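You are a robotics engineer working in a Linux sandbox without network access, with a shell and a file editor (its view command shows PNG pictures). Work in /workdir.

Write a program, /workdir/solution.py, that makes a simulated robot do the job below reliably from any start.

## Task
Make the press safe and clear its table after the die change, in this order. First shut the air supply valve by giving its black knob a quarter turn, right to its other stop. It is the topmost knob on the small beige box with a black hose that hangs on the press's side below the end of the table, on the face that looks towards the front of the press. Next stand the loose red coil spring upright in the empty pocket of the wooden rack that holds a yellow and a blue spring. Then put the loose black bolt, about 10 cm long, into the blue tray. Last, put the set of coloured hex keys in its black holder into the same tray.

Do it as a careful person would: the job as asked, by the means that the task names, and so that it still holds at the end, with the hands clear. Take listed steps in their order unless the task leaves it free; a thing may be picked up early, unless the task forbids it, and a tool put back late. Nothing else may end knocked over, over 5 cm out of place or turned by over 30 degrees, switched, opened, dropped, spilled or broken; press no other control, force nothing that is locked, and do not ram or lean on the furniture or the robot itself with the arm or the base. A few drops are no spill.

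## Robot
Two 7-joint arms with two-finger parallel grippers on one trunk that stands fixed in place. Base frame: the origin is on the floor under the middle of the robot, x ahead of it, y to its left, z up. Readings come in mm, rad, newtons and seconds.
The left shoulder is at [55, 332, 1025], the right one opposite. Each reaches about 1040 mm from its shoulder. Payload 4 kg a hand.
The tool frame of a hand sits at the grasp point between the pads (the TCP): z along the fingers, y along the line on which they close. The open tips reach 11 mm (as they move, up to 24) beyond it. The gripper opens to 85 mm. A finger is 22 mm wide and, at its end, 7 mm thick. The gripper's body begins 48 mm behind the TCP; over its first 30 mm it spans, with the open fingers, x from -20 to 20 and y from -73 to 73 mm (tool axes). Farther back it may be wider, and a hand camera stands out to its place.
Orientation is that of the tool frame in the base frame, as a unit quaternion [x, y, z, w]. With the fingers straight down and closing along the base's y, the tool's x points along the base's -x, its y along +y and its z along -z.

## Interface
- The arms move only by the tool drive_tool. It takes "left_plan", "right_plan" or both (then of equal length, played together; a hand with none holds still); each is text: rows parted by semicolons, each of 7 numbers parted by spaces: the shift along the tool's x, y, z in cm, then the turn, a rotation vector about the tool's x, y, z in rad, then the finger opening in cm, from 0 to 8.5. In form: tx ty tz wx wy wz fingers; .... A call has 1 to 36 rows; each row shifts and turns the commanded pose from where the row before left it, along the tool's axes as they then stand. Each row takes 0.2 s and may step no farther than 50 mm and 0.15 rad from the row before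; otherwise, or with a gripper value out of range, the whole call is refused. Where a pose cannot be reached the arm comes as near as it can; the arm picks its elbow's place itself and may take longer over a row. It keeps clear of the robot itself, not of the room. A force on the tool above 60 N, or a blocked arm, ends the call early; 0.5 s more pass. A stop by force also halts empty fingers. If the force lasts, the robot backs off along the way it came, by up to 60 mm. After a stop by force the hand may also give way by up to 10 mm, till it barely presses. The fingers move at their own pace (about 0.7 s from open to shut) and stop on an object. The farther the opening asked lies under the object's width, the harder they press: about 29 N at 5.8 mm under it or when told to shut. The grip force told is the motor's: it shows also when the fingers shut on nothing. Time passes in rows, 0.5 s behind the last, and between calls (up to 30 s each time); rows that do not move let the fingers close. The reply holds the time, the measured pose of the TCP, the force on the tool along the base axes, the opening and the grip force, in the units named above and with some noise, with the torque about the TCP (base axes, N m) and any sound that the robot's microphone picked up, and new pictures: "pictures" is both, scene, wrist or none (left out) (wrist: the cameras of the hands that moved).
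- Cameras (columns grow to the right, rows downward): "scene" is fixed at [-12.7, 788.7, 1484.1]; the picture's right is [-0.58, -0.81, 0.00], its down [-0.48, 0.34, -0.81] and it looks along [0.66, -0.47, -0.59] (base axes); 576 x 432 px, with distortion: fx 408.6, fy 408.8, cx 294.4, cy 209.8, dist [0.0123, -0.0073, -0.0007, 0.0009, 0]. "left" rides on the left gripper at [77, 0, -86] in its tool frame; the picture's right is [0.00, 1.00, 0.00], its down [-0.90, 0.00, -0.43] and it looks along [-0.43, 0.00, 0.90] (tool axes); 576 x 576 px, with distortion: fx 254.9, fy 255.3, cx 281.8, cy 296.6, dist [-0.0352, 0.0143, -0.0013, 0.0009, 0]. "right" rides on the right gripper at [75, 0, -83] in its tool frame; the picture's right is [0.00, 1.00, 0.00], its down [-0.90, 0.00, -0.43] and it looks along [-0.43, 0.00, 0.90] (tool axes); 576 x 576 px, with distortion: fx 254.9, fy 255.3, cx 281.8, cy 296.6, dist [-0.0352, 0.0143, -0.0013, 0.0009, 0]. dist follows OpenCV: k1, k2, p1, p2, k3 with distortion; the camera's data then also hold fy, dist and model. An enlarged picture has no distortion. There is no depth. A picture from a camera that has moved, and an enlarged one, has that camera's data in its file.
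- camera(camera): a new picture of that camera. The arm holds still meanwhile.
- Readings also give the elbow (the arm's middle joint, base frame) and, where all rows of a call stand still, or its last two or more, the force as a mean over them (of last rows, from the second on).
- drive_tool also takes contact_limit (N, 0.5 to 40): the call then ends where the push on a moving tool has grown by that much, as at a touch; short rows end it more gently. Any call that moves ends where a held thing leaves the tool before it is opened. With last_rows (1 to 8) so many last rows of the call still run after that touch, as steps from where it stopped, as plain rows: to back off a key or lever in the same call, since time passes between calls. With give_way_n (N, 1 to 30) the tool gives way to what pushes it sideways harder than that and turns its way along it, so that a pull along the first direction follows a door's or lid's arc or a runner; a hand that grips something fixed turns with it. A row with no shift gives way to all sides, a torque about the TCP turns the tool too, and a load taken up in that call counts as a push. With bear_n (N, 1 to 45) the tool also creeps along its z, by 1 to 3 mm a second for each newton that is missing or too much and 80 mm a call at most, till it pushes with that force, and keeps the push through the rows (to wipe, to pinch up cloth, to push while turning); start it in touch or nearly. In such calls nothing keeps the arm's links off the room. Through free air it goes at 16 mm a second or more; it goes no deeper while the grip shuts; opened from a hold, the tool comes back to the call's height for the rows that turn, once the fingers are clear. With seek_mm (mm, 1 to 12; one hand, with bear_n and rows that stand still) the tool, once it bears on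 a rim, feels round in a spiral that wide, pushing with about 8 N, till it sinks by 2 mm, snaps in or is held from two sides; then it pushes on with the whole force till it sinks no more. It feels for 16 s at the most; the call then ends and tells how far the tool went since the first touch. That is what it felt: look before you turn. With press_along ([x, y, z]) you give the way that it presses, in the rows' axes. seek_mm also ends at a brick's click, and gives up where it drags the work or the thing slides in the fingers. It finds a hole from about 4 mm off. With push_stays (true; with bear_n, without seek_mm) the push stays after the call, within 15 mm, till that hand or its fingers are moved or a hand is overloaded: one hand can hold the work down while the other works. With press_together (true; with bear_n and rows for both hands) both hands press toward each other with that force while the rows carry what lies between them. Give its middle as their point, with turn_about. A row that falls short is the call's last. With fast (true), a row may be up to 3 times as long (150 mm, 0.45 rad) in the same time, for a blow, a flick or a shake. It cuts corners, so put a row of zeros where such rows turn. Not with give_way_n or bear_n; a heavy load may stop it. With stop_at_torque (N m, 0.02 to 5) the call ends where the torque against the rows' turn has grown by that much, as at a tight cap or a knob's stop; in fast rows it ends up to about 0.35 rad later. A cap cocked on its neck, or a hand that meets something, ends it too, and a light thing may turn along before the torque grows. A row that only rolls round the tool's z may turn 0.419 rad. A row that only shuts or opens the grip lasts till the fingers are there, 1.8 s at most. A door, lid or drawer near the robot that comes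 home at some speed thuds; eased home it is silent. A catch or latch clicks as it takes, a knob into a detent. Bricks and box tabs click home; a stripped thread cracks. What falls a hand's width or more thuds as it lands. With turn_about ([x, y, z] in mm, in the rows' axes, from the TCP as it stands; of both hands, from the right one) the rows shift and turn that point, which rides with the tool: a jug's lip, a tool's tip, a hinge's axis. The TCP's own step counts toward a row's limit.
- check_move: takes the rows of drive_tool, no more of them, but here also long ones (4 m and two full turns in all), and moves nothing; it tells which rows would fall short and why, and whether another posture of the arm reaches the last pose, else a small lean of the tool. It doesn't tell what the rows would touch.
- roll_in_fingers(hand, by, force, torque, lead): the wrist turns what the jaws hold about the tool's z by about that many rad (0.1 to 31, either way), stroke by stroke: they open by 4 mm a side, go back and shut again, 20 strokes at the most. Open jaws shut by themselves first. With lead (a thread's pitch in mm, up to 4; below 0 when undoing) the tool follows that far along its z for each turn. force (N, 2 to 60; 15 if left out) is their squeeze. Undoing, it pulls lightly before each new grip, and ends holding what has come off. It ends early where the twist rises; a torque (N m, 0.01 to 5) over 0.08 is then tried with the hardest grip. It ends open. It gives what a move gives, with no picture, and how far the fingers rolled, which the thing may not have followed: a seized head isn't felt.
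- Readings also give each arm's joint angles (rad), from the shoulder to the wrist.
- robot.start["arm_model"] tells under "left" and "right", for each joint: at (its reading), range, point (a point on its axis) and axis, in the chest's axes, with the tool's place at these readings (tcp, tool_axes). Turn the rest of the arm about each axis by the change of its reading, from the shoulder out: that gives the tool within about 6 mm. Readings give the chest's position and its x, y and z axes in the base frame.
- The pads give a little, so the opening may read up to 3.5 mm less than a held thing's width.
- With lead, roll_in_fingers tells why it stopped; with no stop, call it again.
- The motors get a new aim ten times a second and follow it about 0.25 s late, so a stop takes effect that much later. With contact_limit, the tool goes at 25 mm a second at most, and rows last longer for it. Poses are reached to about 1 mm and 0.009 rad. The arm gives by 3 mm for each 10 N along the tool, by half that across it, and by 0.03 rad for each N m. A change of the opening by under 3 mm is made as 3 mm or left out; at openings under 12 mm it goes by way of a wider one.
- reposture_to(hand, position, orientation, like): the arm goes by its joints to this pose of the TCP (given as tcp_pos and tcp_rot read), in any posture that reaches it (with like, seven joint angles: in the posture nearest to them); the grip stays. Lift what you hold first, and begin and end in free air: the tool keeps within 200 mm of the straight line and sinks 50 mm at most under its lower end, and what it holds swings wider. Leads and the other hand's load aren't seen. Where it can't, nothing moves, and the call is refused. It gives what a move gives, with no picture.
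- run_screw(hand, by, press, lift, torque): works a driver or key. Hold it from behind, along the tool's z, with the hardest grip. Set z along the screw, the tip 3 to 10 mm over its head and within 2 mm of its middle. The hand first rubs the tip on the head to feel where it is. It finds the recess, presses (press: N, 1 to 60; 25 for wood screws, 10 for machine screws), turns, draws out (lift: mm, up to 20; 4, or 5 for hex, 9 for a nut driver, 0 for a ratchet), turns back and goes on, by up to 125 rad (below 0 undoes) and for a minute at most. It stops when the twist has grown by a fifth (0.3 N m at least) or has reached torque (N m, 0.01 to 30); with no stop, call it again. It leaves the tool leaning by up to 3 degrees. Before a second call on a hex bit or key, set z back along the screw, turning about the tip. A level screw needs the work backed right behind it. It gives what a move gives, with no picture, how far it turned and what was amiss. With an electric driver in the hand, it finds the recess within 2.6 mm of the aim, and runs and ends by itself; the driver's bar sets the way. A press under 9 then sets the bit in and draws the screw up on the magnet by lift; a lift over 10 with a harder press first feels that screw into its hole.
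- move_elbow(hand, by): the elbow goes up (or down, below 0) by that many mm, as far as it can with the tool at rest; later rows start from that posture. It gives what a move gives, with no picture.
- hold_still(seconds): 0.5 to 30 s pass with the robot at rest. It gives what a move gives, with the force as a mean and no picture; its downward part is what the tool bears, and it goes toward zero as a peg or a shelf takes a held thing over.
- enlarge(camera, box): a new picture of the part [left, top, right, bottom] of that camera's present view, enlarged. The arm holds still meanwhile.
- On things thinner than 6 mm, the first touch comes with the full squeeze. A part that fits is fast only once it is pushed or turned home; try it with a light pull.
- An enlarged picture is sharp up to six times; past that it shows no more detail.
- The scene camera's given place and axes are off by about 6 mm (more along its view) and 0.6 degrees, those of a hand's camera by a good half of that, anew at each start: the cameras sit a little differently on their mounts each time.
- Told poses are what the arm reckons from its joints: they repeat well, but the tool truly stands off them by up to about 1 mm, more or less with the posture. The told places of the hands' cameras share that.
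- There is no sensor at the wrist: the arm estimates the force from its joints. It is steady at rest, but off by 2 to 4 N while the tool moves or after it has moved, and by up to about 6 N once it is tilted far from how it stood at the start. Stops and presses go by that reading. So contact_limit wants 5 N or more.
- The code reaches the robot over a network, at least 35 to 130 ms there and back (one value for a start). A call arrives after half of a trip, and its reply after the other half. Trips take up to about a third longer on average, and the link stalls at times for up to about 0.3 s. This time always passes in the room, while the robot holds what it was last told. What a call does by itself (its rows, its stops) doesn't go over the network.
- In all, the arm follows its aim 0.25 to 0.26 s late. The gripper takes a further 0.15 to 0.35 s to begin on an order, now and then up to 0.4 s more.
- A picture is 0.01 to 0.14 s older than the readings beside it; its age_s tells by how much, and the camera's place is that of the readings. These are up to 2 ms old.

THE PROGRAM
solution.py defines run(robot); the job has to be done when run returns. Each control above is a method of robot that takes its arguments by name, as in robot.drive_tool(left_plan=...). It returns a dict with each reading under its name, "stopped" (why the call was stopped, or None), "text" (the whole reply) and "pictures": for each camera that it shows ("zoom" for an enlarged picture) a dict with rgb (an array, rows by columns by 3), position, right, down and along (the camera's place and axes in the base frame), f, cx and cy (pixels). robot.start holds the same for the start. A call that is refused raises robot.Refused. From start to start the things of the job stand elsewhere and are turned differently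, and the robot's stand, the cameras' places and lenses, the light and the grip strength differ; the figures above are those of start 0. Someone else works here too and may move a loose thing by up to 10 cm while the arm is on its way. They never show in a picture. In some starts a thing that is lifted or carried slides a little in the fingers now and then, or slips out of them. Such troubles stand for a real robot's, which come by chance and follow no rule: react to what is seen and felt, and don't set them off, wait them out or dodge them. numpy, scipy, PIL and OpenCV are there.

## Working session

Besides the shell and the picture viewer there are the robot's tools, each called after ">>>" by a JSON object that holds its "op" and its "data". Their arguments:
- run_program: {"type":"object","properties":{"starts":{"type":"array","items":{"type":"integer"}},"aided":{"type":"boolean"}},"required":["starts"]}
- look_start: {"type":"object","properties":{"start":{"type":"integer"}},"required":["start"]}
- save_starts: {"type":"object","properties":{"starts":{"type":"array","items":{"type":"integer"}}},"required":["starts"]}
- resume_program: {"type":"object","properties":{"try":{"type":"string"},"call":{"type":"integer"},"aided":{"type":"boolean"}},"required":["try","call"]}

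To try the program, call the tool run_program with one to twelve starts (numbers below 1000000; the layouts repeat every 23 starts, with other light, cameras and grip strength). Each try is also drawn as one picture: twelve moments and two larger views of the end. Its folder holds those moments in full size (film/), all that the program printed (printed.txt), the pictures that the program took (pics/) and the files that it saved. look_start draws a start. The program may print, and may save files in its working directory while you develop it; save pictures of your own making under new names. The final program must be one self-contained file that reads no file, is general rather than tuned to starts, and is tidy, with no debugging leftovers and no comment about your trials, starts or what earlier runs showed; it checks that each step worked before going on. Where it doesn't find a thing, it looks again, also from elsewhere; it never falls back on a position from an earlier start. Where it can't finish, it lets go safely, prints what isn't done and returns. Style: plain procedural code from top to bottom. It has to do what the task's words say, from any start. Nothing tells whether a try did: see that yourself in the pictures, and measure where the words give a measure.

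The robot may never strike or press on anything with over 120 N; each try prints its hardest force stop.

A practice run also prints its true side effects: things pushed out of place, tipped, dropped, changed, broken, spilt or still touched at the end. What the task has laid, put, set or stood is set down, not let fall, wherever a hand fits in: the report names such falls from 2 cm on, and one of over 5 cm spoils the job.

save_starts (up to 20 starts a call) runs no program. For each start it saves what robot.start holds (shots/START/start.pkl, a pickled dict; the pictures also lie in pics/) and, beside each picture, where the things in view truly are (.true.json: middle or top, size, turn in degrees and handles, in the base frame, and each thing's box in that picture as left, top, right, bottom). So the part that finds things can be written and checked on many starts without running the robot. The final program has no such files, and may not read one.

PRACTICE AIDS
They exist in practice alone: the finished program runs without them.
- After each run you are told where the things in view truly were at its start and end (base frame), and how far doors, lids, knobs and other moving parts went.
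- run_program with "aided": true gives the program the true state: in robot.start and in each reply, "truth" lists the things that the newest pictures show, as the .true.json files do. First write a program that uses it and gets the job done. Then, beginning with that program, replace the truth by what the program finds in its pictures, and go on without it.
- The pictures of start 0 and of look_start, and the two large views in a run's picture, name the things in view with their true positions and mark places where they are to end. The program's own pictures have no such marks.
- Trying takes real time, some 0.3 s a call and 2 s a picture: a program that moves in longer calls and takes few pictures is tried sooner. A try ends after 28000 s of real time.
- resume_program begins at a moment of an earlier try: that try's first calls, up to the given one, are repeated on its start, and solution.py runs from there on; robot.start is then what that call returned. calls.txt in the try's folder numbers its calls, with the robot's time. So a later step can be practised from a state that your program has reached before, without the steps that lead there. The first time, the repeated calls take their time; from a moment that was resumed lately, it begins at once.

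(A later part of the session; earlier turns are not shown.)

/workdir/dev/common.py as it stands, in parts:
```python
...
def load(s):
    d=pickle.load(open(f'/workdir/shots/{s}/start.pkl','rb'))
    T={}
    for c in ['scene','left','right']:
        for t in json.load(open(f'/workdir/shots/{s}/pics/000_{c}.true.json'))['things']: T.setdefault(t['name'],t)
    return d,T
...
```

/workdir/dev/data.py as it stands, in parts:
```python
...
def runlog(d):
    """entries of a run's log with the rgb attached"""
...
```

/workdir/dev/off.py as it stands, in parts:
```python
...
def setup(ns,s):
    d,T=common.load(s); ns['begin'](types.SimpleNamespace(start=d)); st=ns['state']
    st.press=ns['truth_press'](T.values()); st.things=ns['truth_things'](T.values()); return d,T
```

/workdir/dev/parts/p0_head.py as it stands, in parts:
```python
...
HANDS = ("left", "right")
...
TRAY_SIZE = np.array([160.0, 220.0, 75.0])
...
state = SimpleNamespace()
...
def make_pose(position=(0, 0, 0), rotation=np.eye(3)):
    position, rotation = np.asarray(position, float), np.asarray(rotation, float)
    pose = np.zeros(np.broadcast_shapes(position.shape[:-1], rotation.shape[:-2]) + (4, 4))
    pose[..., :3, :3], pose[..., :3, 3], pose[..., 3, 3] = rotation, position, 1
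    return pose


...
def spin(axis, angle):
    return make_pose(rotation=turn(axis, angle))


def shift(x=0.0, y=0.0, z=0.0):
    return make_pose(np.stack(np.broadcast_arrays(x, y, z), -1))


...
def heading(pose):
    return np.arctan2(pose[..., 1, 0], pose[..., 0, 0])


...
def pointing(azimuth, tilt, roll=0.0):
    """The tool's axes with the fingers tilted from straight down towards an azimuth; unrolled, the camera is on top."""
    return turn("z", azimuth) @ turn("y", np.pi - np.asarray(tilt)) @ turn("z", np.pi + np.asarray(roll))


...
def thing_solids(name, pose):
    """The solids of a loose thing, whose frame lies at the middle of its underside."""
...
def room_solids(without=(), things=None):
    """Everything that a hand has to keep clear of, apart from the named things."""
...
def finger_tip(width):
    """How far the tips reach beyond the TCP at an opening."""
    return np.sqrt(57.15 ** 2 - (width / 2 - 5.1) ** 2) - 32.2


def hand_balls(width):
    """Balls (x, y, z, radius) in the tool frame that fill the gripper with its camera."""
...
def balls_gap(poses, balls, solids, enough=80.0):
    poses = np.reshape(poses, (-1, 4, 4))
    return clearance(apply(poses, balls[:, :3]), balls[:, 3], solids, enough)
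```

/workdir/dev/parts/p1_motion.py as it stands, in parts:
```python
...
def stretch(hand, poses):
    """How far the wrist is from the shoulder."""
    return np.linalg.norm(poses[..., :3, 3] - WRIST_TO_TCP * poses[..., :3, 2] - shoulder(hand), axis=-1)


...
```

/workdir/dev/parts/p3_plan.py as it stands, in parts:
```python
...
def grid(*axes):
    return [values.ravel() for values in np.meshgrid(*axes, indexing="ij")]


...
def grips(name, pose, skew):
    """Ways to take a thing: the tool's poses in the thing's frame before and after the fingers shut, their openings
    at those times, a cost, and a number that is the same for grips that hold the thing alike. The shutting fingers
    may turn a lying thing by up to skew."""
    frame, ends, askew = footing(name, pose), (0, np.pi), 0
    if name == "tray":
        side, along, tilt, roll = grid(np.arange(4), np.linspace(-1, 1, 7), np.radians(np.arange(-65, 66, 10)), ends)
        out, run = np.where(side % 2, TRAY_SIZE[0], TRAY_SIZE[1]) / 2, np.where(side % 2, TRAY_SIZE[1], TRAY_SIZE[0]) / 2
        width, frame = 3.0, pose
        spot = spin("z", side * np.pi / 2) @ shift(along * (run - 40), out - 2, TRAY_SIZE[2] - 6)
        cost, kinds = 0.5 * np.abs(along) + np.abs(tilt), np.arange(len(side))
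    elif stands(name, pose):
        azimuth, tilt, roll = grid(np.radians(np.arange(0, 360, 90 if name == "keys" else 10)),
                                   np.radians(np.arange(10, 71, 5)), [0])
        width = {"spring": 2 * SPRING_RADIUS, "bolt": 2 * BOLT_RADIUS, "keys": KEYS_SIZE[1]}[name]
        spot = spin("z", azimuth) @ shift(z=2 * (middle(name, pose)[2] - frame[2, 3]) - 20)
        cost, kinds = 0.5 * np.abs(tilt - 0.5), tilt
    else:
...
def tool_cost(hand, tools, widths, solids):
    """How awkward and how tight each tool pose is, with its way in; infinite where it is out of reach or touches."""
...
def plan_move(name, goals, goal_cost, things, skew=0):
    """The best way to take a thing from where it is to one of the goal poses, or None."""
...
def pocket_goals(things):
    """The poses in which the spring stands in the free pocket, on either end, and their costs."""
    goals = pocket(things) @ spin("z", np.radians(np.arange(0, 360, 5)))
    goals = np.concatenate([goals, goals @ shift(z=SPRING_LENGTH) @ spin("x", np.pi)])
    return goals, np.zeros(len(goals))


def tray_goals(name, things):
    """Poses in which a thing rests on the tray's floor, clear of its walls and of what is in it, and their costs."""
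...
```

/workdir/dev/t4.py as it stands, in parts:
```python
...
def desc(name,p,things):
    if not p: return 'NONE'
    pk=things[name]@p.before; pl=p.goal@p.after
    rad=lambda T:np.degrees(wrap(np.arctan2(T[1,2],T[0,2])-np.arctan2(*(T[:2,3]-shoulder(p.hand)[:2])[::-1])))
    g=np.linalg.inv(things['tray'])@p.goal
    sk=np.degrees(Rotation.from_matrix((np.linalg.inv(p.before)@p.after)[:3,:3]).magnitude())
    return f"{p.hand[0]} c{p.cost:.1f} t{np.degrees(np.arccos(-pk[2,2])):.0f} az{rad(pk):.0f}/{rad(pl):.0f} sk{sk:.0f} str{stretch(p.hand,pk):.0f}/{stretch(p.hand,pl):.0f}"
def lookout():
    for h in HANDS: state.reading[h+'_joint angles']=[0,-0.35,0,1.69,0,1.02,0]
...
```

```bash
cd /workdir/dev; cat x4.py; echo ------; cat x5.py; echo ------; cat x7.py; echo ------; cat off.py; echo -----; cat t4.py; echo ----; cat common.py; echo ----; cat data.py; echo; cat tile.py
```

```text
def knob_pose(angle, back=0.0, width=12.0):
    z=unit(np.array([0.28,-0.94,-0.18])); blade=np.array([-np.sin(angle),0,np.cos(angle)])
    y=unit(np.cross(z,blade))
    return state.press@make_pose((0,25,KNOB_Z),np.column_stack([np.cross(y,z),y,z]))@shift(z=8-finger_tip(width)-back)
def valve():
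    return [t['now'] for t in state.truth if t['name']=='air supply valve']
def run(robot):
    begin(robot)
    state.press=truth_press(robot.start['truth']); state.things=truth_things(robot.start['truth'])
    on=np.pi/4
    poses=[knob_pose(on,130),knob_pose(on),knob_pose(on)@spin('z',-1.0),knob_pose(on)@spin('z',-1.9)]
    print(balls_gap(between(poses,20,.1),hand_balls(20),room_solids(('valve box',))))
    q=best_posture('left',poses,room_solids()); print(q)
    travel('left',q)
    drive('left',[knob_pose(on,50)],35,pictures='wrist'); print(valve())
    drive('left',[knob_pose(on)],contact_limit=10,pictures='wrist'); print(valve())
    set_fingers('left',11); print(state.reading['left_ft_torque'],state.reading['left_gripper_force'])
    for k in range(1,12):
        s=drive('left',[knob_pose(on)@spin('z',-k*np.radians(10))],swing=0.06,stop_at_torque=0.5,pictures='wrist')
        print(k,valve(),state.reading['left_ft_torque'],state.reading['left_gripper_force'],np.degrees(heading(np.linalg.inv(knob_pose(on))@tool_pose('left'))))
        if s: break
    set_fingers('left',35)
    drive('left',[tool_pose('left')@shift(z=-60)],pictures='wrist'); print(valve())
------
def park(hand):
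    if np.abs(joints_of(hand)-state.home[hand]).max()>0.1: travel(hand,state.home[hand])
def refresh(hand,tag,scene=False):
    state.tag=tag
    for cam in ([hand,'scene'] if scene else [hand]):
        call('camera',camera=cam)
        for t in state.truth:
            if t['name'] in NAMES and tag.split()[0]==NAMES[t['name']] and cam==hand and (t['name']!='die spring' or t is [u for u in state.truth if u['name']=='die spring'][0]): print('     truth',tag,t['centre'],t.get('yaw'),t.get('tilt'),{k:v for k,v in t.items() if k not in('box','name','centre','yaw','tilt','size')}, t['size'] if t.get('tilt',0)>5 else '')
        for n,p in truth_things(state.truth).items():
            if n=='spring' and len([t for t in state.truth if t['name']=='die spring'])>1: 
                continue
            d=np.linalg.norm(p[:2,3]-state.things[n][:2,3])
            if d>3 and n!=state.held: print('   MOVED',n,round(d),tag)
            if n!=state.held: state.things[n]=p
def transfer(name,planner):
    state.held=None
    for attempt in range(3):
        plan=planner()
        if plan is None: print('NO PLAN',name); return False
        hand=plan.hand; print(name,hand,plan.cost)
        park(HANDS[1-HANDS.index(hand)])
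        set_fingers(hand,OPEN_WIDTH[name]); travel(hand,plan.joints)
        was=state.things[name]
        refresh(hand,name+' hover',True)
        if np.linalg.norm(was[:3,3]-state.things[name][:3,3])>5: continue
        drive(hand,[backed(was@plan.before,55)])
        refresh(hand,name+' near')
        if np.linalg.norm(was[:3,3]-state.things[name][:3,3])>5:
            drive(hand,[backed(was@plan.before,HOVER)]); continue
        break
    pick=state.things[name]@plan.before
    drive(hand,[pick],contact_limit=10)
    set_fingers(hand,0); state.held=name
    refresh(hand,name+' shut')
    pick=state.things[name]@plan.after; place=plan.goal@plan.after
    way=carry_way(name,hand,pick,place,plan.after,room_solids((name,'table')))
    drive(hand,way[1:2],step=20); refresh(hand,name+' lifted')
    drive(hand,way[2:],step=30); refresh(hand,name+' over',True)
    drive(hand,[shift(z=8)@place],step=10,contact_limit=8)
    drive(hand,[shift(z=-5)@place],step=2,contact_limit=6); print('   sunk',(tool_pose(hand)-place)[:3,3])
    set_fingers(hand,GRIP_WIDTH[name]+RELEASE)
    drive(hand,[backed(place,90)],step=25); state.held=None
    state.things[name]=plan.goal
    refresh(hand,name+' left',True)
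    return True
def run(robot):
    begin(robot)
    state.press=truth_press(robot.start['truth']); state.things=truth_things(robot.start['truth'])
    th=state.things
    try:
        transfer('spring',lambda:plan_move('spring',*pocket_goals(),th))
        transfer('bolt',lambda:plan_move('bolt',*tray_goals('bolt',th),th))
        transfer('keys',lambda:plan_move('keys',*tray_goals('keys',th),th,10))
    except Trouble as e: print('TROUBLE',e)
------
def tk(name,hand):
    call('camera',camera=hand); t=truth_things(state.truth).get(name)
    if t is not None: state.things[name]=t; print('   ',name,t[:3,3],np.degrees(heading(t)).round())
def run(robot):
    begin(robot); state.verbose=False; state.stops=True
    state.press=truth_press(robot.start['truth']); state.things=th=truth_things(robot.start['truth'])
    hand='right'; k=th['keys']; az=wrap(heading(k)+np.pi/2,np.pi); w=50
    tilt=np.radians(58)
    tool=make_pose(k[:3,3]+(0,0,28),pointing(az,tilt))@shift(11,0,-finger_tip(w))
    print(stretch(hand,tool))
    set_fingers(hand,w); travel(hand,best_posture(hand,[shift(z=80)@tool,tool],room_solids()))
    drive(hand,[shift(z=10)@tool]); print(drive(hand,[shift(z=-12)@tool],step=2,contact_limit=6)[:20],(tool_pose(hand)-tool)[:3,3])
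    down=(tool[:3,:3].T@(0,0,-1)).tolist()
    for move in (k@shift(0,0,0)@np.linalg.inv(k)@shift(-25,25,0),None):
        if move is None:
            k=th['keys']; move=k@spin('z',0.5)@np.linalg.inv(k); move=shift(-15,0,0)@move
        r=drive(hand,[move@tool_pose(hand)],step=4,swing=0.04,bear_n=10,press_along=down); print(r,state.reading['right_wrist_force'],(tool_pose(hand)[2,3]-tool[2,3]).round(1))
        e=move@th['keys']; print('  want',e[:3,3],np.degrees(heading(e)).round()); tk('keys',hand)
    drive(hand,[backed(tool_pose(hand),100)]); tk('keys',hand)
    th['bolt']=state.press@shift(100,-500,900)
    pulled=list(tray_pulls(th))[0]
    for goal in (pulled['tray'],th['tray']):
        p=plan_move('tray',goal[None],np.zeros(1),th)
        if p.hand!=hand: travel(hand,state.home[hand])
        hand=p.hand; set_fingers(hand,p.open); travel(hand,p.joints); pick=th['tray']@p.before
        drive(hand,[backed(pick,30)]); print(drive(hand,[pick],contact_limit=8),set_fingers(hand,0),state.reading[hand+'_wrist_force']); tk('tray',hand)
        print(drive(hand,[goal@p.after],step=8),state.reading[hand+'_wrist_force'],goal[:3,3],np.degrees(heading(goal)).round()); tk('tray',hand)
        set_fingers(hand,p.open); drive(hand,[backed(tool_pose(hand),90)]); tk('tray',hand)
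------
import sys,pickle,time,types
sys.path.insert(0,'/workdir/dev')
import common
def build(*parts):
    ns={}
    src=''.join(open(f'/workdir/dev/parts/{p}.py').read() for p in parts)
    exec(compile(src,'sol','exec'),ns); return ns
def setup(ns,s):
    d,T=common.load(s); ns['begin'](types.SimpleNamespace(start=d)); st=ns['state']
    st.press=ns['truth_press'](T.values()); st.things=ns['truth_things'](T.values()); return d,T
-----
from off import *
ns=build('p0_head','p1_motion','p3_plan','dbg'); globals().update(ns)
def desc(name,p,things):
    if not p: return 'NONE'
    pk=things[name]@p.before; pl=p.goal@p.after
    rad=lambda T:np.degrees(wrap(np.arctan2(T[1,2],T[0,2])-np.arctan2(*(T[:2,3]-shoulder(p.hand)[:2])[::-1])))
    g=np.linalg.inv(things['tray'])@p.goal
    sk=np.degrees(Rotation.from_matrix((np.linalg.inv(p.before)@p.after)[:3,:3]).magnitude())
    return f"{p.hand[0]} c{p.cost:.1f} t{np.degrees(np.arccos(-pk[2,2])):.0f} az{rad(pk):.0f}/{rad(pl):.0f} sk{sk:.0f} str{stretch(p.hand,pk):.0f}/{stretch(p.hand,pl):.0f}"
def lookout():
    for h in HANDS: state.reading[h+'_joint angles']=[0,-0.35,0,1.69,0,1.02,0]
def keys_loop(th):
    out=''
    for it in range(7):
        p=plan_move('keys',*tray_goals('keys',th),th,10)
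        if p and p.cost<EASY: return out+' KEYS '+desc('keys',p,th)
        p=plan_tray_pull('keys',th)
        if p:
            out+=f" PULL{np.linalg.norm(p.goal-th['tray']):.0f} "+desc('tray',p,th); M=p.goal@np.linalg.inv(th['tray']); th['tray']=p.goal; th['bolt']=M@th['bolt']; continue
        g=staging_goals('keys',th)
        p=plan_move('keys',*g,th,10) or plan_move('keys',*g,th,30)
        if p:
            out+=' STAGE '+desc('keys',p,th); th['keys']=p.goal; continue
        p=plan_drag(th)
        if not p: return out+' FAILED'
        out+=f" DRAG {p.hand[0]} w{p.open} c{p.cost:.1f} t{np.degrees(np.arccos(-(th['keys']@p.before)[2,2])):.0f} {(p.goal-th['keys'])[:2,3].round()} {np.degrees(wrap(heading(p.goal)-heading(th['keys']))):.0f}"; th['keys']=p.goal
    return out+' LOOP'
if __name__=='__main__':
  for s in map(int,sys.argv[1:]):
    setup(ns,s); lookout(); t=time.time(); th=state.things
    p=plan_move('spring',*pocket_goals(th),th); th['spring']=p.goal
    p=plan_move('bolt',*tray_goals('bolt',th),th); th['bolt']=p.goal
    print(s,keys_loop(th),round(time.time()-t),flush=True)
----
import pickle,json,numpy as np,cv2
def load(s):
    d=pickle.load(open(f'/workdir/shots/{s}/start.pkl','rb'))
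    T={}
    for c in ['scene','left','right']:
        for t in json.load(open(f'/workdir/shots/{s}/pics/000_{c}.true.json'))['things']: T.setdefault(t['name'],t)
    return d,T
def press_frame(T):
    pk=T['free spring pocket']; a=np.radians(pk['yaw']-90)
    R=np.array([[np.cos(a),-np.sin(a),0],[np.sin(a),np.cos(a),0],[0,0,1]])
    o=np.array(pk['top'])-R@np.array([138.6,-310,911])
    return R,o
def proj(c,P):
    d=np.asarray(P,float)-np.asarray(c['position'])
    z=d@np.asarray(c['along']); x=d@np.asarray(c['right'])/z; y=d@np.asarray(c['down'])/z
    if 'dist' in c:
        k1,k2,p1,p2,k3=c['dist']; r=x*x+y*y; g=1+k1*r+k2*r*r+k3*r**3
        x,y=x*g+2*p1*x*y+p2*(r+2*x*x),y*g+p1*(r+2*y*y)+2*p2*x*y
    return np.stack([c['cx']+c['f']*x,c['cy']+c.get('fy',c['f'])*y],-1)
def ray(c,uv):
    uv=np.asarray(uv,float).reshape(-1,1,2)
    K=np.array([[c['f'],0,c['cx']],[0,c.get('fy',c['f']),c['cy']],[0,0,1]])
    n=cv2.undistortPoints(uv,K,np.array(c.get('dist',np.zeros(5)),float)).reshape(-1,2)
    return n[:,:1]*np.asarray(c['right'])+n[:,1:]*np.asarray(c['down'])+np.asarray(c['along'])
def loadpic(f):
    c=json.load(open(f[:-4]+'.json')); c={k:(np.array(v) if isinstance(v,list) else v) for k,v in c.items()}
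    c['rgb']=cv2.imread(f)[:,:,::-1].copy(); return c
def warp(c,P):
    uv=proj(c,P).astype(np.float32)
    return cv2.remap(c['rgb'],uv[...,0],uv[...,1],cv2.INTER_LINEAR)
def topress(c,R,o):
    c=dict(c); c['position']=(np.asarray(c['position'])-o)@R
    for k in ('right','down','along'): c[k]=np.asarray(c[k])@R
    return c
def pic(s,name):
    d,T=load(s); R,o=press_frame(T); return topress(d['pictures'][name],R,o)
def tri(obs):
    A=np.zeros((3,3));b=np.zeros(3)
    for c,uv in obs:
        r=ray(c,uv)[0]; r/=np.linalg.norm(r); M=np.eye(3)-np.outer(r,r); A+=M; b+=M@c['position']
    p=np.linalg.solve(A,b); return p,[float(np.linalg.norm(proj(c,p)-uv).round(1)) for c,uv in obs]
def onz(c,uv,z):
    r=ray(c,uv)[0]; return c['position']+r*(z-c['position'][2])/r[2]
----
import pickle,glob,os,json,numpy as np,cv2
def runlog(d):
    """entries of a run's log with the rgb attached"""
    L=pickle.load(open(d+'/log.pkl','rb')); fs=sorted(f for f in glob.glob(d+'/pics/*.png') if not os.path.basename(f).startswith('000'))
    i=0
    for e in L:
        for k in sorted(e['pictures']):
            c=[f for f in fs if f.endswith(k+'.png')][0]; fs.remove(c)
            e['pictures'][k]['file']=c
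    return L
def rgb(p):
    if 'rgb' not in p: p['rgb']=cv2.imread(p['file'])[:,:,::-1].copy()
    return p

import sys,cv2,numpy as np
# usage: tile.py out ncols scale files...
out,nc,sc=sys.argv[1],int(sys.argv[2]),float(sys.argv[3])
ims=[]
for f in sys.argv[4:]:
    im=cv2.imread(f); im=cv2.resize(im,None,fx=sc,fy=sc,interpolation=cv2.INTER_AREA if sc<1 else cv2.INTER_CUBIC)
    cv2.putText(im,'/'.join(f.split('/')[-3::2])[:-4],(4,14),0,0.45,(0,255,255),1); ims.append(im)
H=max(i.shape[0] for i in ims);W=max(i.shape[1] for i in ims)
nr=(len(ims)+nc-1)//nc
M=np.zeros((nr*H,nc*W,3),np.uint8)
for k,i in enumerate(ims): M[k//nc*H:k//nc*H+i.shape[0],k%nc*W:k%nc*W+i.shape[1]]=i
cv2.imwrite(out,M)
```

View /workdir/start0/pics/000_scene.png

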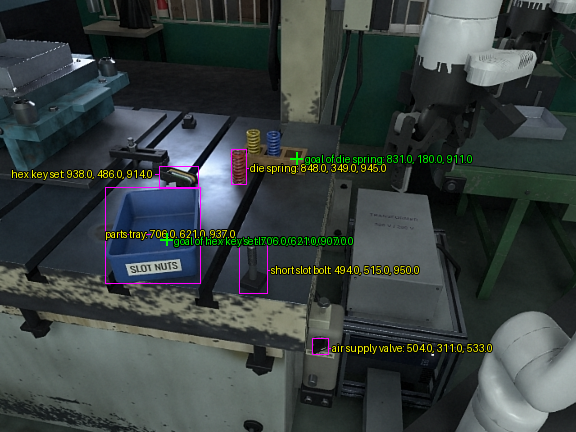

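```bash
cd /workdir/dev; cat > t9.py <<'E'
from t4 import *
setup(ns,16); lookout(); th=state.things
p=plan_move('spring',*pocket_goals(th),th); th['spring']=p.goal
p=plan_move('bolt',*tray_goals('bolt',th),th); th['bolt']=p.goal
print(desc('bolt',p,th), (np.linalg.inv(th['tray'])@p.goal)[:3,3])
print({k:(v[:3,3].round(),np.degrees(heading(v)).round()) for k,v in th.items()})
side, along, tilt, roll, sk = grid(np.arange(4), np.linspace(-1, 1, 7), np.radians(np.arange(-65, 66, 10)), (0,np.pi),np.radians([-20,-10,0,10,20]))
out, run = np.where(side % 2, TRAY_SIZE[0], TRAY_SIZE[1]) / 2, np.where(side % 2, TRAY_SIZE[1], TRAY_SIZE[0]) / 2
for inset in (40,30,22):
  spot = spin("z", side * np.pi / 2) @ shift(along * (run - inset), out - 2, TRAY_SIZE[2] - 6)
  T=th['tray']@spot@make_pose(rotation=pointing(sk,tilt,roll))@shift(z=12-finger_tip(3))
  solids=room_solids(('tray','table'),th)+thing_solids('tray',th['tray'])
  for h in HANDS:
    s=stretch(h,T); c=tool_cost(h,T,(31,),solids); g=balls_gap(T,hand_balls(31),solids)
    for i in np.argsort(np.where(sk==0,s,1e9))[:3]: print(inset,h,side[i],along[i].round(1),np.degrees(tilt[i]).round(),roll[i].round(),s[i].round(),c[i].round(1),g[i].round(1))
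    for i in np.argsort(c)[:3]: print('  best',inset,h,side[i],along[i].round(1),np.degrees(tilt[i]).round(),roll[i].round(),np.degrees(sk[i]).round(),s[i].round(),c[i].round(1),g[i].round(1))
E
python t9.py; python -c "
import sys; sys.path.insert(0,'.')
import cv2
im=cv2.imread('/workdir/shots/16/pics/000_scene.png'); cv2.imwrite('t.png',cv2.resize(im,None,fx=2,fy=2))"
```

```text
r c5.5 t50 az-4/-4 sk0 str693/693 [-24. -60.   4.]
{'spring': (array([ 765., -460.,  912.]), np.float64(110.0)), 'rack': (array([ 823., -460.,  900.]), np.float64(0.0)), 'bolt': (array([943., -75., 904.]), np.float64(-38.0)), 'tray': (array([1004.,  -53.,  900.]), np.float64(-48.0)), 'keys': (array([1054., -427.,  900.]), np.float64(-36.0))}
40 left 2 1.0 -65.0 3.0 679.0 inf -10.5
40 left 2 1.0 -65.0 0.0 679.0 inf -10.5
40 left 2 0.7 -65.0 0.0 691.0 inf -2.7
  best 40 left 2 0.3 -55.0 3.0 10.0 717.0 4.5 3.4
  best 40 left 2 0.3 -55.0 0.0 10.0 717.0 5.2 3.4
  best 40 left 3 1.0 45.0 3.0 -10.0 1207.0 inf 5.3
40 right 1 -1.0 65.0 0.0 634.0 inf -10.5
40 right 1 -1.0 65.0 3.0 634.0 inf -10.5
40 right 1 -0.7 65.0 3.0 654.0 inf -2.5
  best 40 right 1 -0.7 45.0 0.0 -10.0 710.0 2.6 6.1
  best 40 right 1 -0.7 55.0 0.0 -10.0 667.0 3.6 3.4
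  best 40 right 1 -0.7 45.0 3.0 -10.0 710.0 3.6 6.1
30 left 2 1.0 -65.0 0.0 671.0 inf -7.4
30 left 2 1.0 -65.0 3.0 671.0 inf -7.4
30 left 2 0.7 -65.0 3.0 685.0 inf -5.5
  best 30 left 2 0.3 -55.0 3.0 10.0 714.0 4.4 3.4
  best 30 left 2 0.3 -55.0 0.0 10.0 714.0 5.1 3.4
  best 30 left 3 1.0 45.0 3.0 -10.0 1202.0 inf 5.3
30 right 1 -1.0 65.0 0.0 626.0 inf -7.4
30 right 1 -1.0 65.0 3.0 626.0 inf -7.4
30 right 1 -0.7 65.0 0.0 648.0 inf -2.7
  best 30 right 1 -0.7 55.0 0.0 0.0 680.0 2.2 5.8
  best 30 right 1 -0.7 45.0 0.0 -10.0 704.0 2.4 6.1
  best 30 right 1 -0.7 55.0 3.0 0.0 680.0 2.9 5.8
22 left 2 1.0 -65.0 0.0 664.0 inf -6.6
22 left 2 1.0 -65.0 3.0 664.0 inf -6.6
22 left 2 0.7 -65.0 3.0 680.0 inf -10.5
  best 22 left 2 0.3 -55.0 3.0 0.0 729.0 3.2 6.4
  best 22 left 2 0.3 -55.0 0.0 0.0 729.0 4.0 6.4
  best 22 left 2 0.3 -55.0 3.0 10.0 712.0 4.3 3.4
22 right 1 -1.0 65.0 3.0 620.0 inf -6.6
22 right 1 -1.0 65.0 0.0 620.0 inf -6.6
22 right 1 -0.7 65.0 0.0 644.0 inf -2.5
  best 22 right 1 -0.7 45.0 0.0 0.0 715.0 3.0 5.7
  best 22 right 1 -0.7 45.0 0.0 -10.0 699.0 3.9 3.4
  best 22 right 1 -0.7 55.0 0.0 10.0 703.0 3.9 3.7
```

View /workdir/dev/t.png

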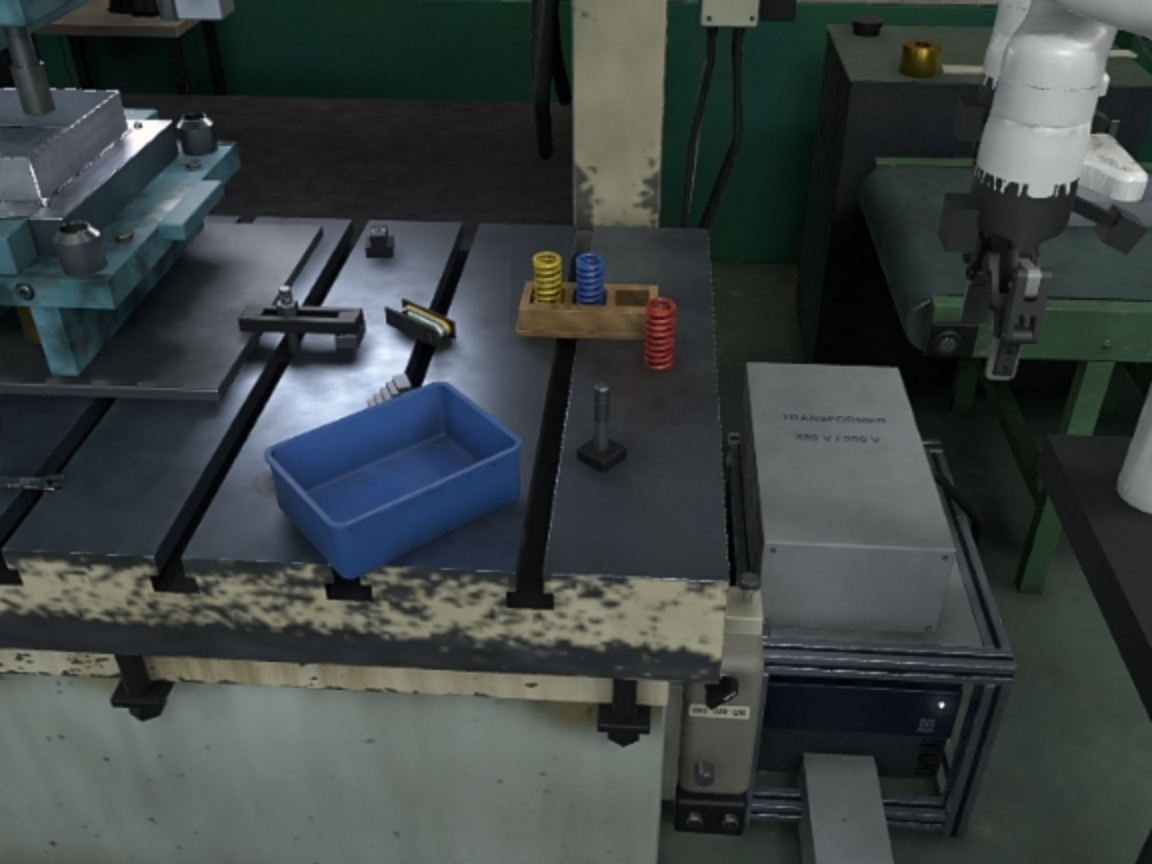

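```bash
cd /workdir/dev; python - <<'E'
p='parts/p3_plan.py'; s=open(p).read()
s=s.replace("np.linspace(-1, 1, 7), np.radians(np.arange(-65, 66, 10)), ends)","np.linspace(-1, 1, 15), np.radians(np.arange(-65, 66, 5)), ends)")
s=s.replace("shift(along * (run - 40), out - 2","shift(along * (run - 26), out - 2")
open(p,'w').write(s)
E
(python t4.py 0 1 2 3 4 5 6 7 8 9 10 11 > o1.txt &  python t4.py 12 13 14 15 16 17 18 19 20 21 22 > o2.txt; wait); cat o1.txt o2.txt
```

```text
0  STAGE l c7.9 t55 az28/4 sk10 str659/405 KEYS l c5.1 t15 az4/-2 sk0 str626/641 17
1  STAGE l c9.2 t65 az-14/25 sk30 str728/609 PULL187 r c3.7 t60 az-9/-10 sk0 str692/511 KEYS r c6.4 t35 az-24/5 sk0 str551/692 23
2  DRAG r w0 c8.0 t60 [-105.  100.] 0 STAGE r c6.3 t50 az-47/-5 sk30 str688/451 PULL90 r c3.4 t55 az3/2 sk0 str686/600 KEYS r c5.2 t35 az-5/-3 sk0 str525/695 16
3  STAGE r c4.4 t50 az-40/-6 sk0 str678/404 PULL102 r c3.1 t45 az-11/-13 sk0 str687/596 KEYS r c5.1 t30 az-5/-19 sk0 str506/684 23
4  PULL116 r c3.3 t50 az-9/-11 sk0 str690/583 KEYS r c7.2 t35 az-36/-25 sk10 str674/700 12
5  DRAG l w64 c4.7 t44 [-110.  -39.] 20 KEYS l c6.9 t35 az-51/-4 sk10 str690/669 15
6  DRAG r w64 c5.4 t56 [-105.   -0.] -20 STAGE r c5.4 t50 az49/-5 sk10 str697/451 PULL206 r c4.7 t60 az15/11 sk0 str720/520 KEYS r c6.3 t35 az-5/24 sk0 str525/690 28
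7  KEYS l c5.6 t25 az67/7 sk0 str686/680 3
8  DRAG r w0 c6.3 t60 [-70. 100.] 0 STAGE r c5.7 t50 az47/4 sk20 str707/461 PULL214 r c4.4 t60 az-5/-9 sk0 str713/519 KEYS r c6.6 t35 az4/6 sk0 str535/701 23
9  PULL138 l c3.5 t50 az-11/-6 sk0 str688/570 KEYS r c5.6 t30 az17/-11 sk0 str631/695 8
10  KEYS l c5.4 t25 az51/-0 sk0 str601/678 5
11  STAGE r c5.4 t40 az56/-5 sk20 str699/547 PULL145 l c3.3 t55 az9/12 sk0 str678/547 KEYS r c5.2 t30 az-5/-21 sk0 str600/689 10
12  KEYS l c5.1 t20 az7/1 sk0 str675/694 4
13  STAGE r c4.3 t50 az11/-5 sk0 str695/451 PULL168 l c4.7 t60 az8/15 sk0 str722/608 KEYS r c7.2 t40 az-5/-5 sk0 str515/701 24
14  STAGE r c7.7 t55 az-2/-1 sk30 str718/425 PULL144 r c4.3 t55 az-1/-3 sk0 str697/560 KEYS r c5.1 t35 az-1/-13 sk0 str521/691 13
15  STAGE r c6.2 t40 az59/10 sk30 str696/502 PULL83 r c3.2 t45 az-13/-14 sk0 str690/614 KEYS r c5.1 t35 az10/-19 sk0 str528/686 8
16  STAGE r c7.9 t65 az-21/-1 sk10 str721/401 PULL203 l c5.4 t55 az-21/-14 sk0 str725/543 KEYS r c5.6 t30 az-1/-19 sk0 str573/696 14
17  PULL164 l c3.3 t45 az24/27 sk0 str686/545 KEYS r c5.9 t30 az57/21 sk0 str639/685 7
18  KEYS l c6.2 t30 az74/-13 sk10 str690/680 3
19  KEYS l c5.4 t35 az-9/31 sk0 str696/669 3
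20  STAGE r c5.7 t60 az-47/-1 sk10 str687/341 PULL203 r c4.2 t60 az-13/-19 sk0 str706/535 KEYS r c7.3 t35 az-1/-31 sk0 str474/691 21
21  KEYS l c5.4 t30 az1/-26 sk0 str557/683 3
22  DRAG r w0 c5.0 t40 [-35. 150.] 0 STAGE r c4.7 t45 az36/-1 sk10 str689/422 PULL98 r c3.1 t45 az-1/-2 sk0 str677/585 KEYS r c5.1 t25 az-1/-8 sk0 str529/687 26
```

```bash
cd /workdir; cat dev/x8.py; ls runs/013_start1 runs/013_start1/pics; cat runs/013_start1/pics/$(ls runs/013_start1/pics | grep json | tail -1); python dev/tile.py dev/t.png 2 1.3 $(ls runs/013_start1/pics/*.png | grep -v 000_ | head -4)
```

```text
def run(robot):
    begin(robot); state.verbose=False
    state.press=truth_press(robot.start['truth']); state.things=truth_things(robot.start['truth'])
    over=[box(state.press,(-100,2000,-1000,400,1450,3000))]
    FURNITURE['crown']=(-100,2000,-1000,400,1450,3000)
    for hand,pts in (('right',[((430,-332,1200),0,45),((430,-332,1300),0,130),((430,-332,1150),0,130),((400,-600,1300),0.2,130)]),('left',[((430,332,1200),0,45),((430,332,1300),-0.3,130),((400,650,1350),-0.5,125)])):
        for p,az,t in pts:
            p=make_pose(p,pointing(az,np.radians(t)))
            q=best_posture(hand,[p,p],room_solids())
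            if q is None: print('none',p[:3,3]); continue
            travel(hand,q)
            if t>50: call('camera',camera=hand)
runs/013_start1:
calls.txt
film
film.png
log.pkl
pics
printed.txt
solution.py

runs/013_start1/pics:
000_left.json
000_left.png
000_right.json
000_right.png
000_scene.json
000_scene.png
009_right.json
009_right.png
019_left.json
019_left.png
{"position": [298.3, 704.6, 1364.5], "right": [-0.4776, -0.8785, -0.0034], "down": [0.1435, -0.0741, -0.9869], "along": [0.8667, -0.4719, 0.1615], "f": 254.9, "cx": 281.8, "cy": 296.6, "fy": 255.3, "dist": [-0.0352, 0.0143, -0.0013, 0.0009, 0], "model": "radial", "age_s": 0.045}
```

View /workdir/dev/t.png

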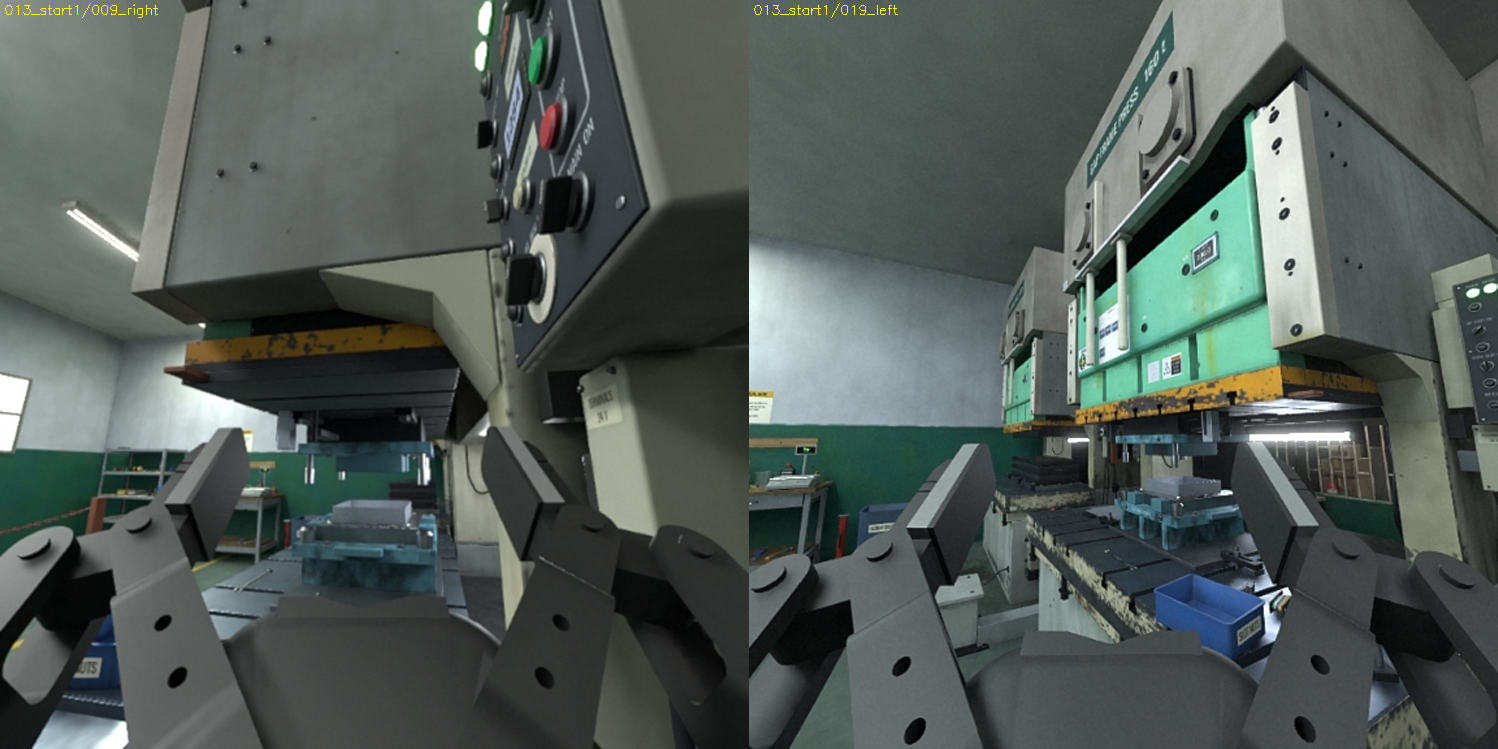

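```bash
cd /workdir/dev; python - <<'E'
from data import *
import subprocess
fs=[]
for s in (2,5,7):
    L=runlog(f'/workdir/runs/009_start{s}')
    for tag in ('spring hover','spring near','spring over','spring left'):
        for e in L:
            if e['tag']==tag and 'scene' not in e['pictures']:
                fs.append(list(e['pictures'].values())[0]['file']); break
subprocess.run(['python','tile.py','t.png','4','0.8']+fs)
E
```

```text
(no output)
```

View /workdir/dev/t.png

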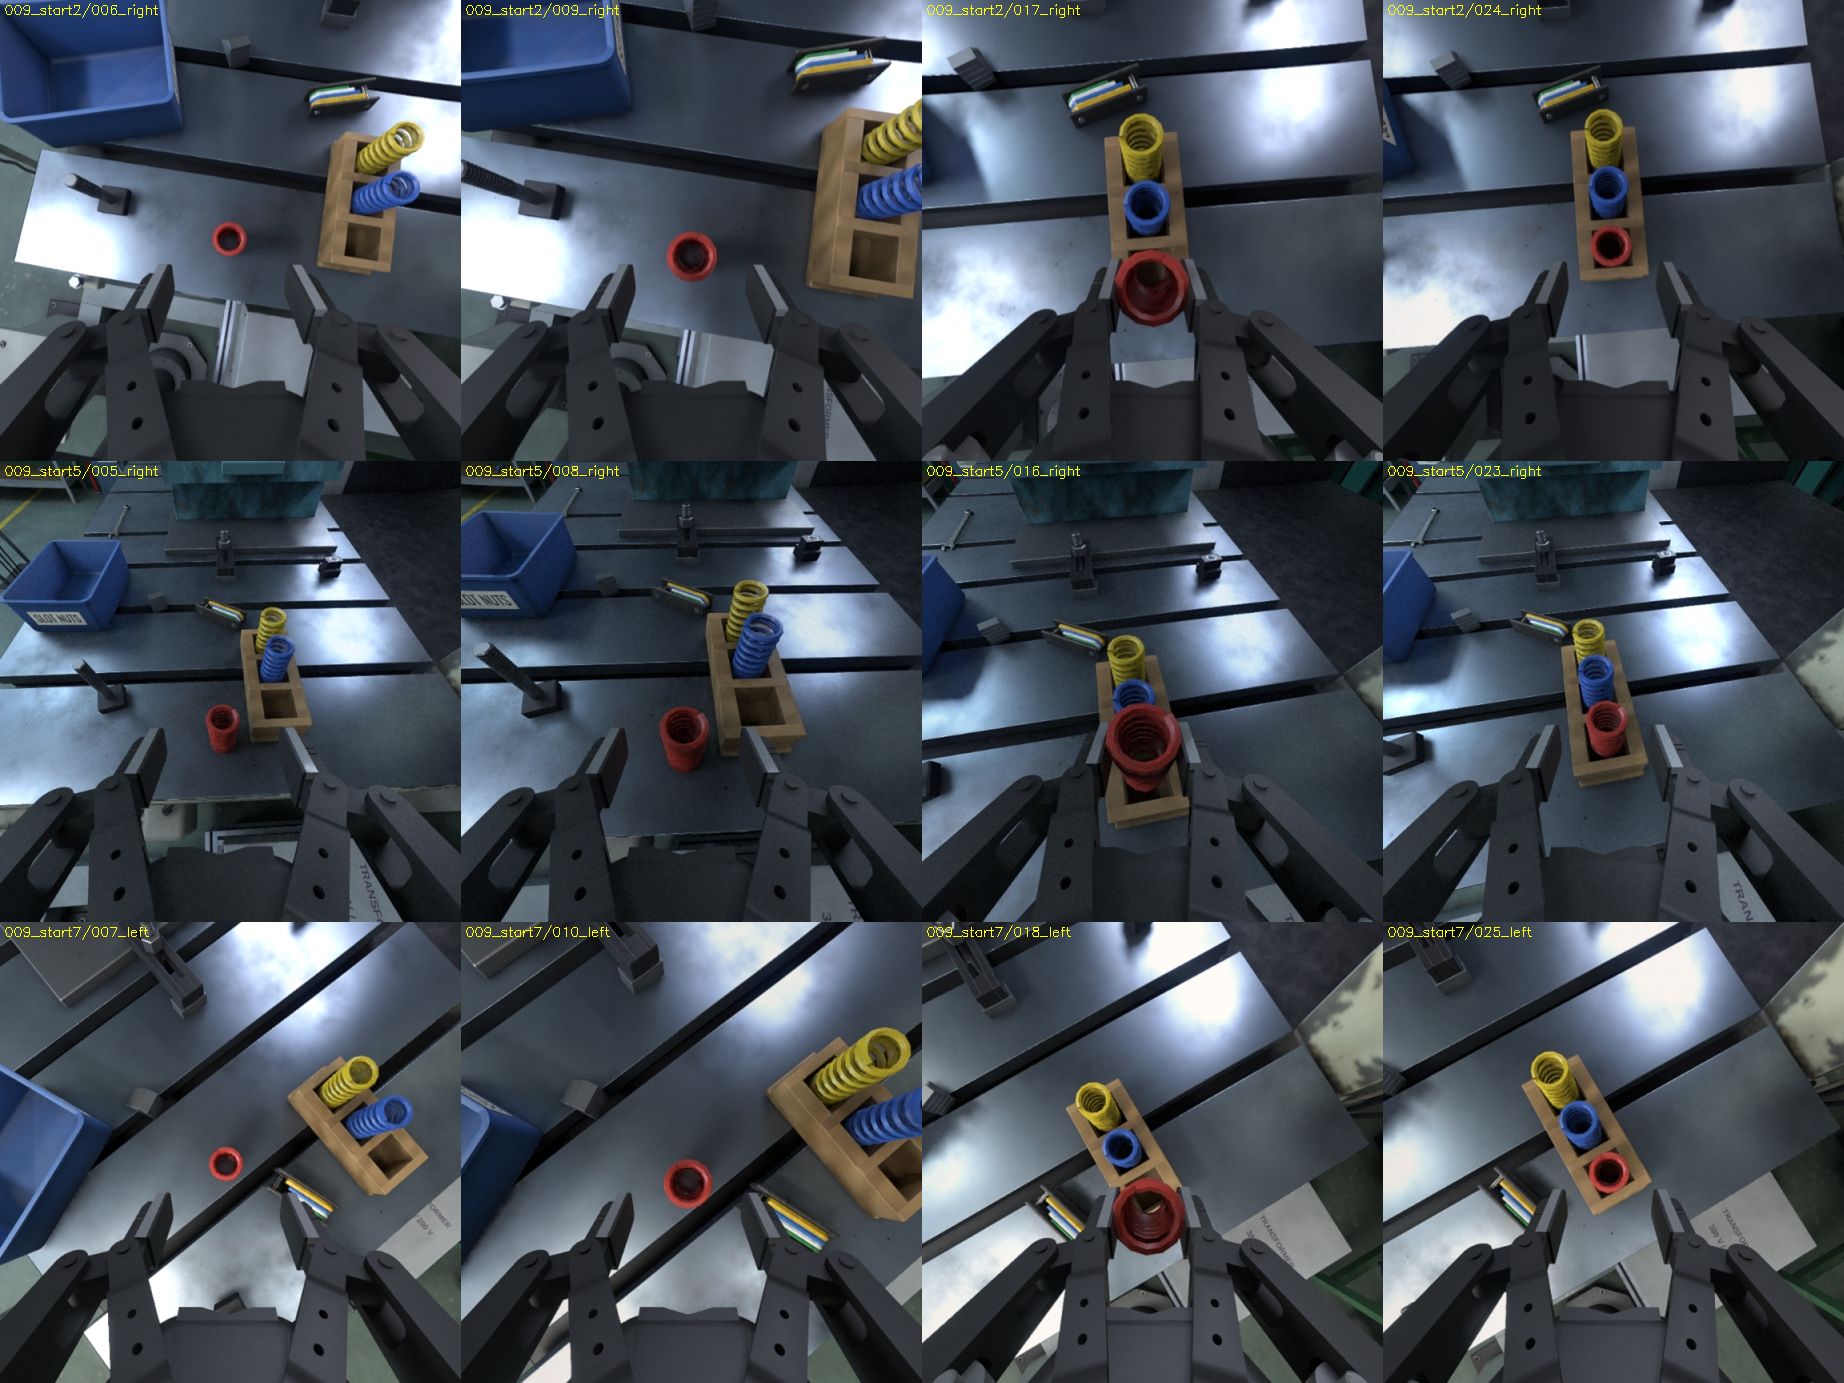

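```bash
cd /workdir; python - <<'E'
import json
for t in json.load(open('shots/1/pics/000_scene.true.json'))['things']: print(t)
E
cat runs/009_start3/printed.txt | grep -n -i -B3 -A6 "left the" | cut -c1-260 | head -60; cat runs/007_start1/printed.txt | cut -c1-220 | tail -32
```

```text
{'name': 'air supply valve', 'centre': [626.0, -36.0, 533.0], 'handles': [[626.0, -26.0, 533.0]], 'moves': 'turns', 'axis': [0.0, -1.0, 0.0], 'pivot': [626.0, -50.0, 533.0], 'now': 45.0, 'shut_open': [-45.0, 45.0], 'box': [343, 333, 361, 348]}
{'name': 'die spring', 'centre': [885.0, -282.0, 945.0], 'size': [39.0, 39.0, 90.0], 'yaw': 160.0, 'tilt': 0, 'foot_top_z': [900.0, 990.0], 'box': [272, 133, 286, 168]}
{'name': 'free spring pocket', 'top': [765.0, -360.0, 911.0], 'size': [44.0, 44.0], 'yaw': 90.0}
{'name': 'short slot bolt', 'centre': [693.0, -98.0, 950.0], 'size': [42.0, 42.0, 100.0], 'yaw': 54.0, 'tilt': 0, 'foot_top_z': [900.0, 1000.0], 'box': [326, 184, 351, 227]}
{'name': 'parts tray', 'centre': [983.0, 76.0, 937.0], 'size': [160.0, 220.0, 75.0], 'yaw': -79.0, 'tilt': 0, 'foot_top_z': [900.0, 975.0], 'box': [132, 200, 249, 276]}
{'name': 'hex key set', 'centre': [950.0, -166.0, 914.0], 'size': [105.0, 36.0, 28.0], 'yaw': -72.0, 'tilt': 0, 'foot_top_z': [900.0, 928.0], 'box': [236, 166, 251, 201]}
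24-  [31] 48.9 drive l [ 93.  -38.3 989.7] w56.5 g0.1 F[0.0, -0.4, 0.9]  
25-  [32] 50.5 drive l [ 93.2 -38.2 990.4] w15.8 g36.0 F[3.1, 2.6, 0.7]  
26-     truth bolt shut [676.0, -144.0, 950.0] 140.0 0 {'foot_top_z': [900.0, 1000.0]} 
27:  [34] 52.2 drive l [  93.3  -39.1 1089.9] w0.0 g29.6 F[1.0, 1.1, -0.4] stopped in row 5 (left hand): the held thing left the tool; the commanded pose is now the measured one 
28-     truth bolt lifted [674.0, -138.0, 950.0] 143.0 0 {'foot_top_z': [900.0, 1000.0]} 
29-  [36] 54.8 drive l [ 294.4  170.9 1090. ] w0.0 g29.1 F[0.6, -0.9, 0.1]  
30-     truth bolt over [674.0, -138.0, 950.0] 143.0 0 {'foot_top_z': [900.0, 1000.0]} 
31-  [39] 59.0 drive l [ 296.5  171.4 1000.8] w0.0 g28.9 F[0.9, 0.0, 2.9]  
32-  [40] 61.0 drive l [295.4 171.  989. ] w0.0 g28.3 F[-1.1, 1.2, 2.4]  
33-   sunk [ 0.16 -0.04 -4.86]
  [4] 8.6 repos l [-37.1 516.5 503.6] q[-0.12  1.36  0.13  1.58  0.79 -0.03  1.34] w85.3 F[0.4, 0.7, -1.0]  
  [5] 11.3 repos l [ 26.2 311.7 474.7] q[-0.15  1.58  0.06  1.4   1.21 -0.69  0.95] w85.3 F[2.6, 0.9, -2.9]  
  [6] 14.0 repos l [-41.5 163.5 560.1] q[-0.18  1.8  -0.01  1.23  1.48 -1.37  0.69] w85.3 F[1.3, -0.6, -4.5]  
  [7] 15.2 drive l [-18.4  87.8 543.7] q[-0.05  1.85 -0.08  1.1   1.41 -1.27  0.63] w34.8 F[-0.6, 0.7, -2.3]  
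[45.0]
  [8] 17.8 drive l [ -6.1  41.5 536.5] q[ 0.02  1.88 -0.13  1.02  1.36 -1.21  0.59] w34.8 F[0.3, 0.2, -2.3]  
[45.0]
  [9] 19.2 drive l [ -5.2  41.4 537.2] q[ 0.03  1.88 -0.13  1.02  1.36 -1.21  0.59] w14.0 F[0.7, 0.1, -2.1]  
[-0.56, -0.08, -0.19] 19.4
  [10] 20.3 drive l [ -4.8  41.4 537.1] q[ 0.02  1.89 -0.13  1.    1.39 -1.22  0.41] w14.3 F[-0.2, 0.4, -0.8]  
1 [35.6] [-0.49, -0.14, -0.39] 21.2 -9.518396448631023
  [11] 21.7 drive l [ -4.8  41.5 536.9] q[ 0.01  1.89 -0.15  1.01  1.39 -1.21  0.24] w15.7 F[-1.8, 2.2, 1.8]  
2 [25.5] [-0.45, -0.14, -0.48] 23.3 -20.12982644324009
  [12] 22.9 drive l [ -4.5  41.4 536.8] q[ 0.01  1.89 -0.15  1.01  1.4  -1.2   0.07] w15.9 F[-2.4, 1.9, 2.9]  
3 [16.0] [-0.45, -0.24, -0.4] 24.5 -29.815599752166513
  [13] 24.1 drive l [ -4.4  41.3 536.5] q[ 0.01  1.89 -0.16  1.01  1.4  -1.19 -0.11] w16.5 F[-0.7, 4.3, 4.9]  
4 [5.7] [-0.57, -0.07, -0.67] 24.8 -39.97952245385258
  [14] 25.3 drive l [ -4.4  40.9 536.3] q[ 0.    1.9  -0.17  1.    1.41 -1.19 -0.28] w16.7 F[-1.3, 5.3, 3.2]  
5 [-5.0] [-0.95, -0.23, -0.63] 24.8 -50.00142674633135
  [15] 26.5 drive l [ -4.2  40.5 536.2] q[-0.    1.89 -0.18  1.02  1.41 -1.18 -0.45] w17.3 F[1.6, 1.9, 4.0]  
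6 [-16.2] [-0.67, -0.1, -0.67] 24.2 -60.14561433362525
  [16] 27.7 drive l [ -4.2  40.  536.1] q[-0.    1.9  -0.19  1.    1.43 -1.18 -0.63] w17.3 F[1.5, 1.5, 3.2]  
7 [-25.7] [-0.72, -0.22, -0.66] 25.0 -69.93894845720119
  [17] 28.9 drive l [ -4.5  40.  536. ] q[-0.01  1.9  -0.2   1.01  1.43 -1.17 -0.8 ] w17.3 F[3.8, -0.9, 1.8]  
8 [-35.9] [-0.5, -0.09, -0.5] 25.0 -80.07045422433644
  [18] 30.1 drive l [ -4.9  40.7 535.5] q[-0.01  1.9  -0.2   1.01  1.44 -1.16 -0.96] w17.3 F[3.5, -2.2, 1.2]  
9 [-45.0] [-0.56, -0.14, -0.32] 24.6 -89.814722583761
  [19] 31.1 drive l [ -5.3  41.3 534.8] q[-0.02  1.91 -0.2   0.99  1.44 -1.18 -1.  ] w17.3 F[1.6, -1.5, -2.2] stopped in row 3 (left hand): the torque grew by the amount asked; the commanded pose is now the measured one 
10 [-45.0] [-0.87, -0.62, -0.18] 24.9 -91.40499032038386
  [20] 32.3 drive l [ -5.   40.2 535.4] q[-0.01  1.9  -0.2   1.    1.44 -1.17 -1.  ] w34.8 F[1.2, -1.9, -2.3]  
  [21] 33.3 drive l [-21.8  97.4 546.7] q[-0.12  1.85 -0.15  1.13  1.48 -1.23 -0.95] w34.8 F[0.9, -2.1, -3.3]  
[-45.0]
```

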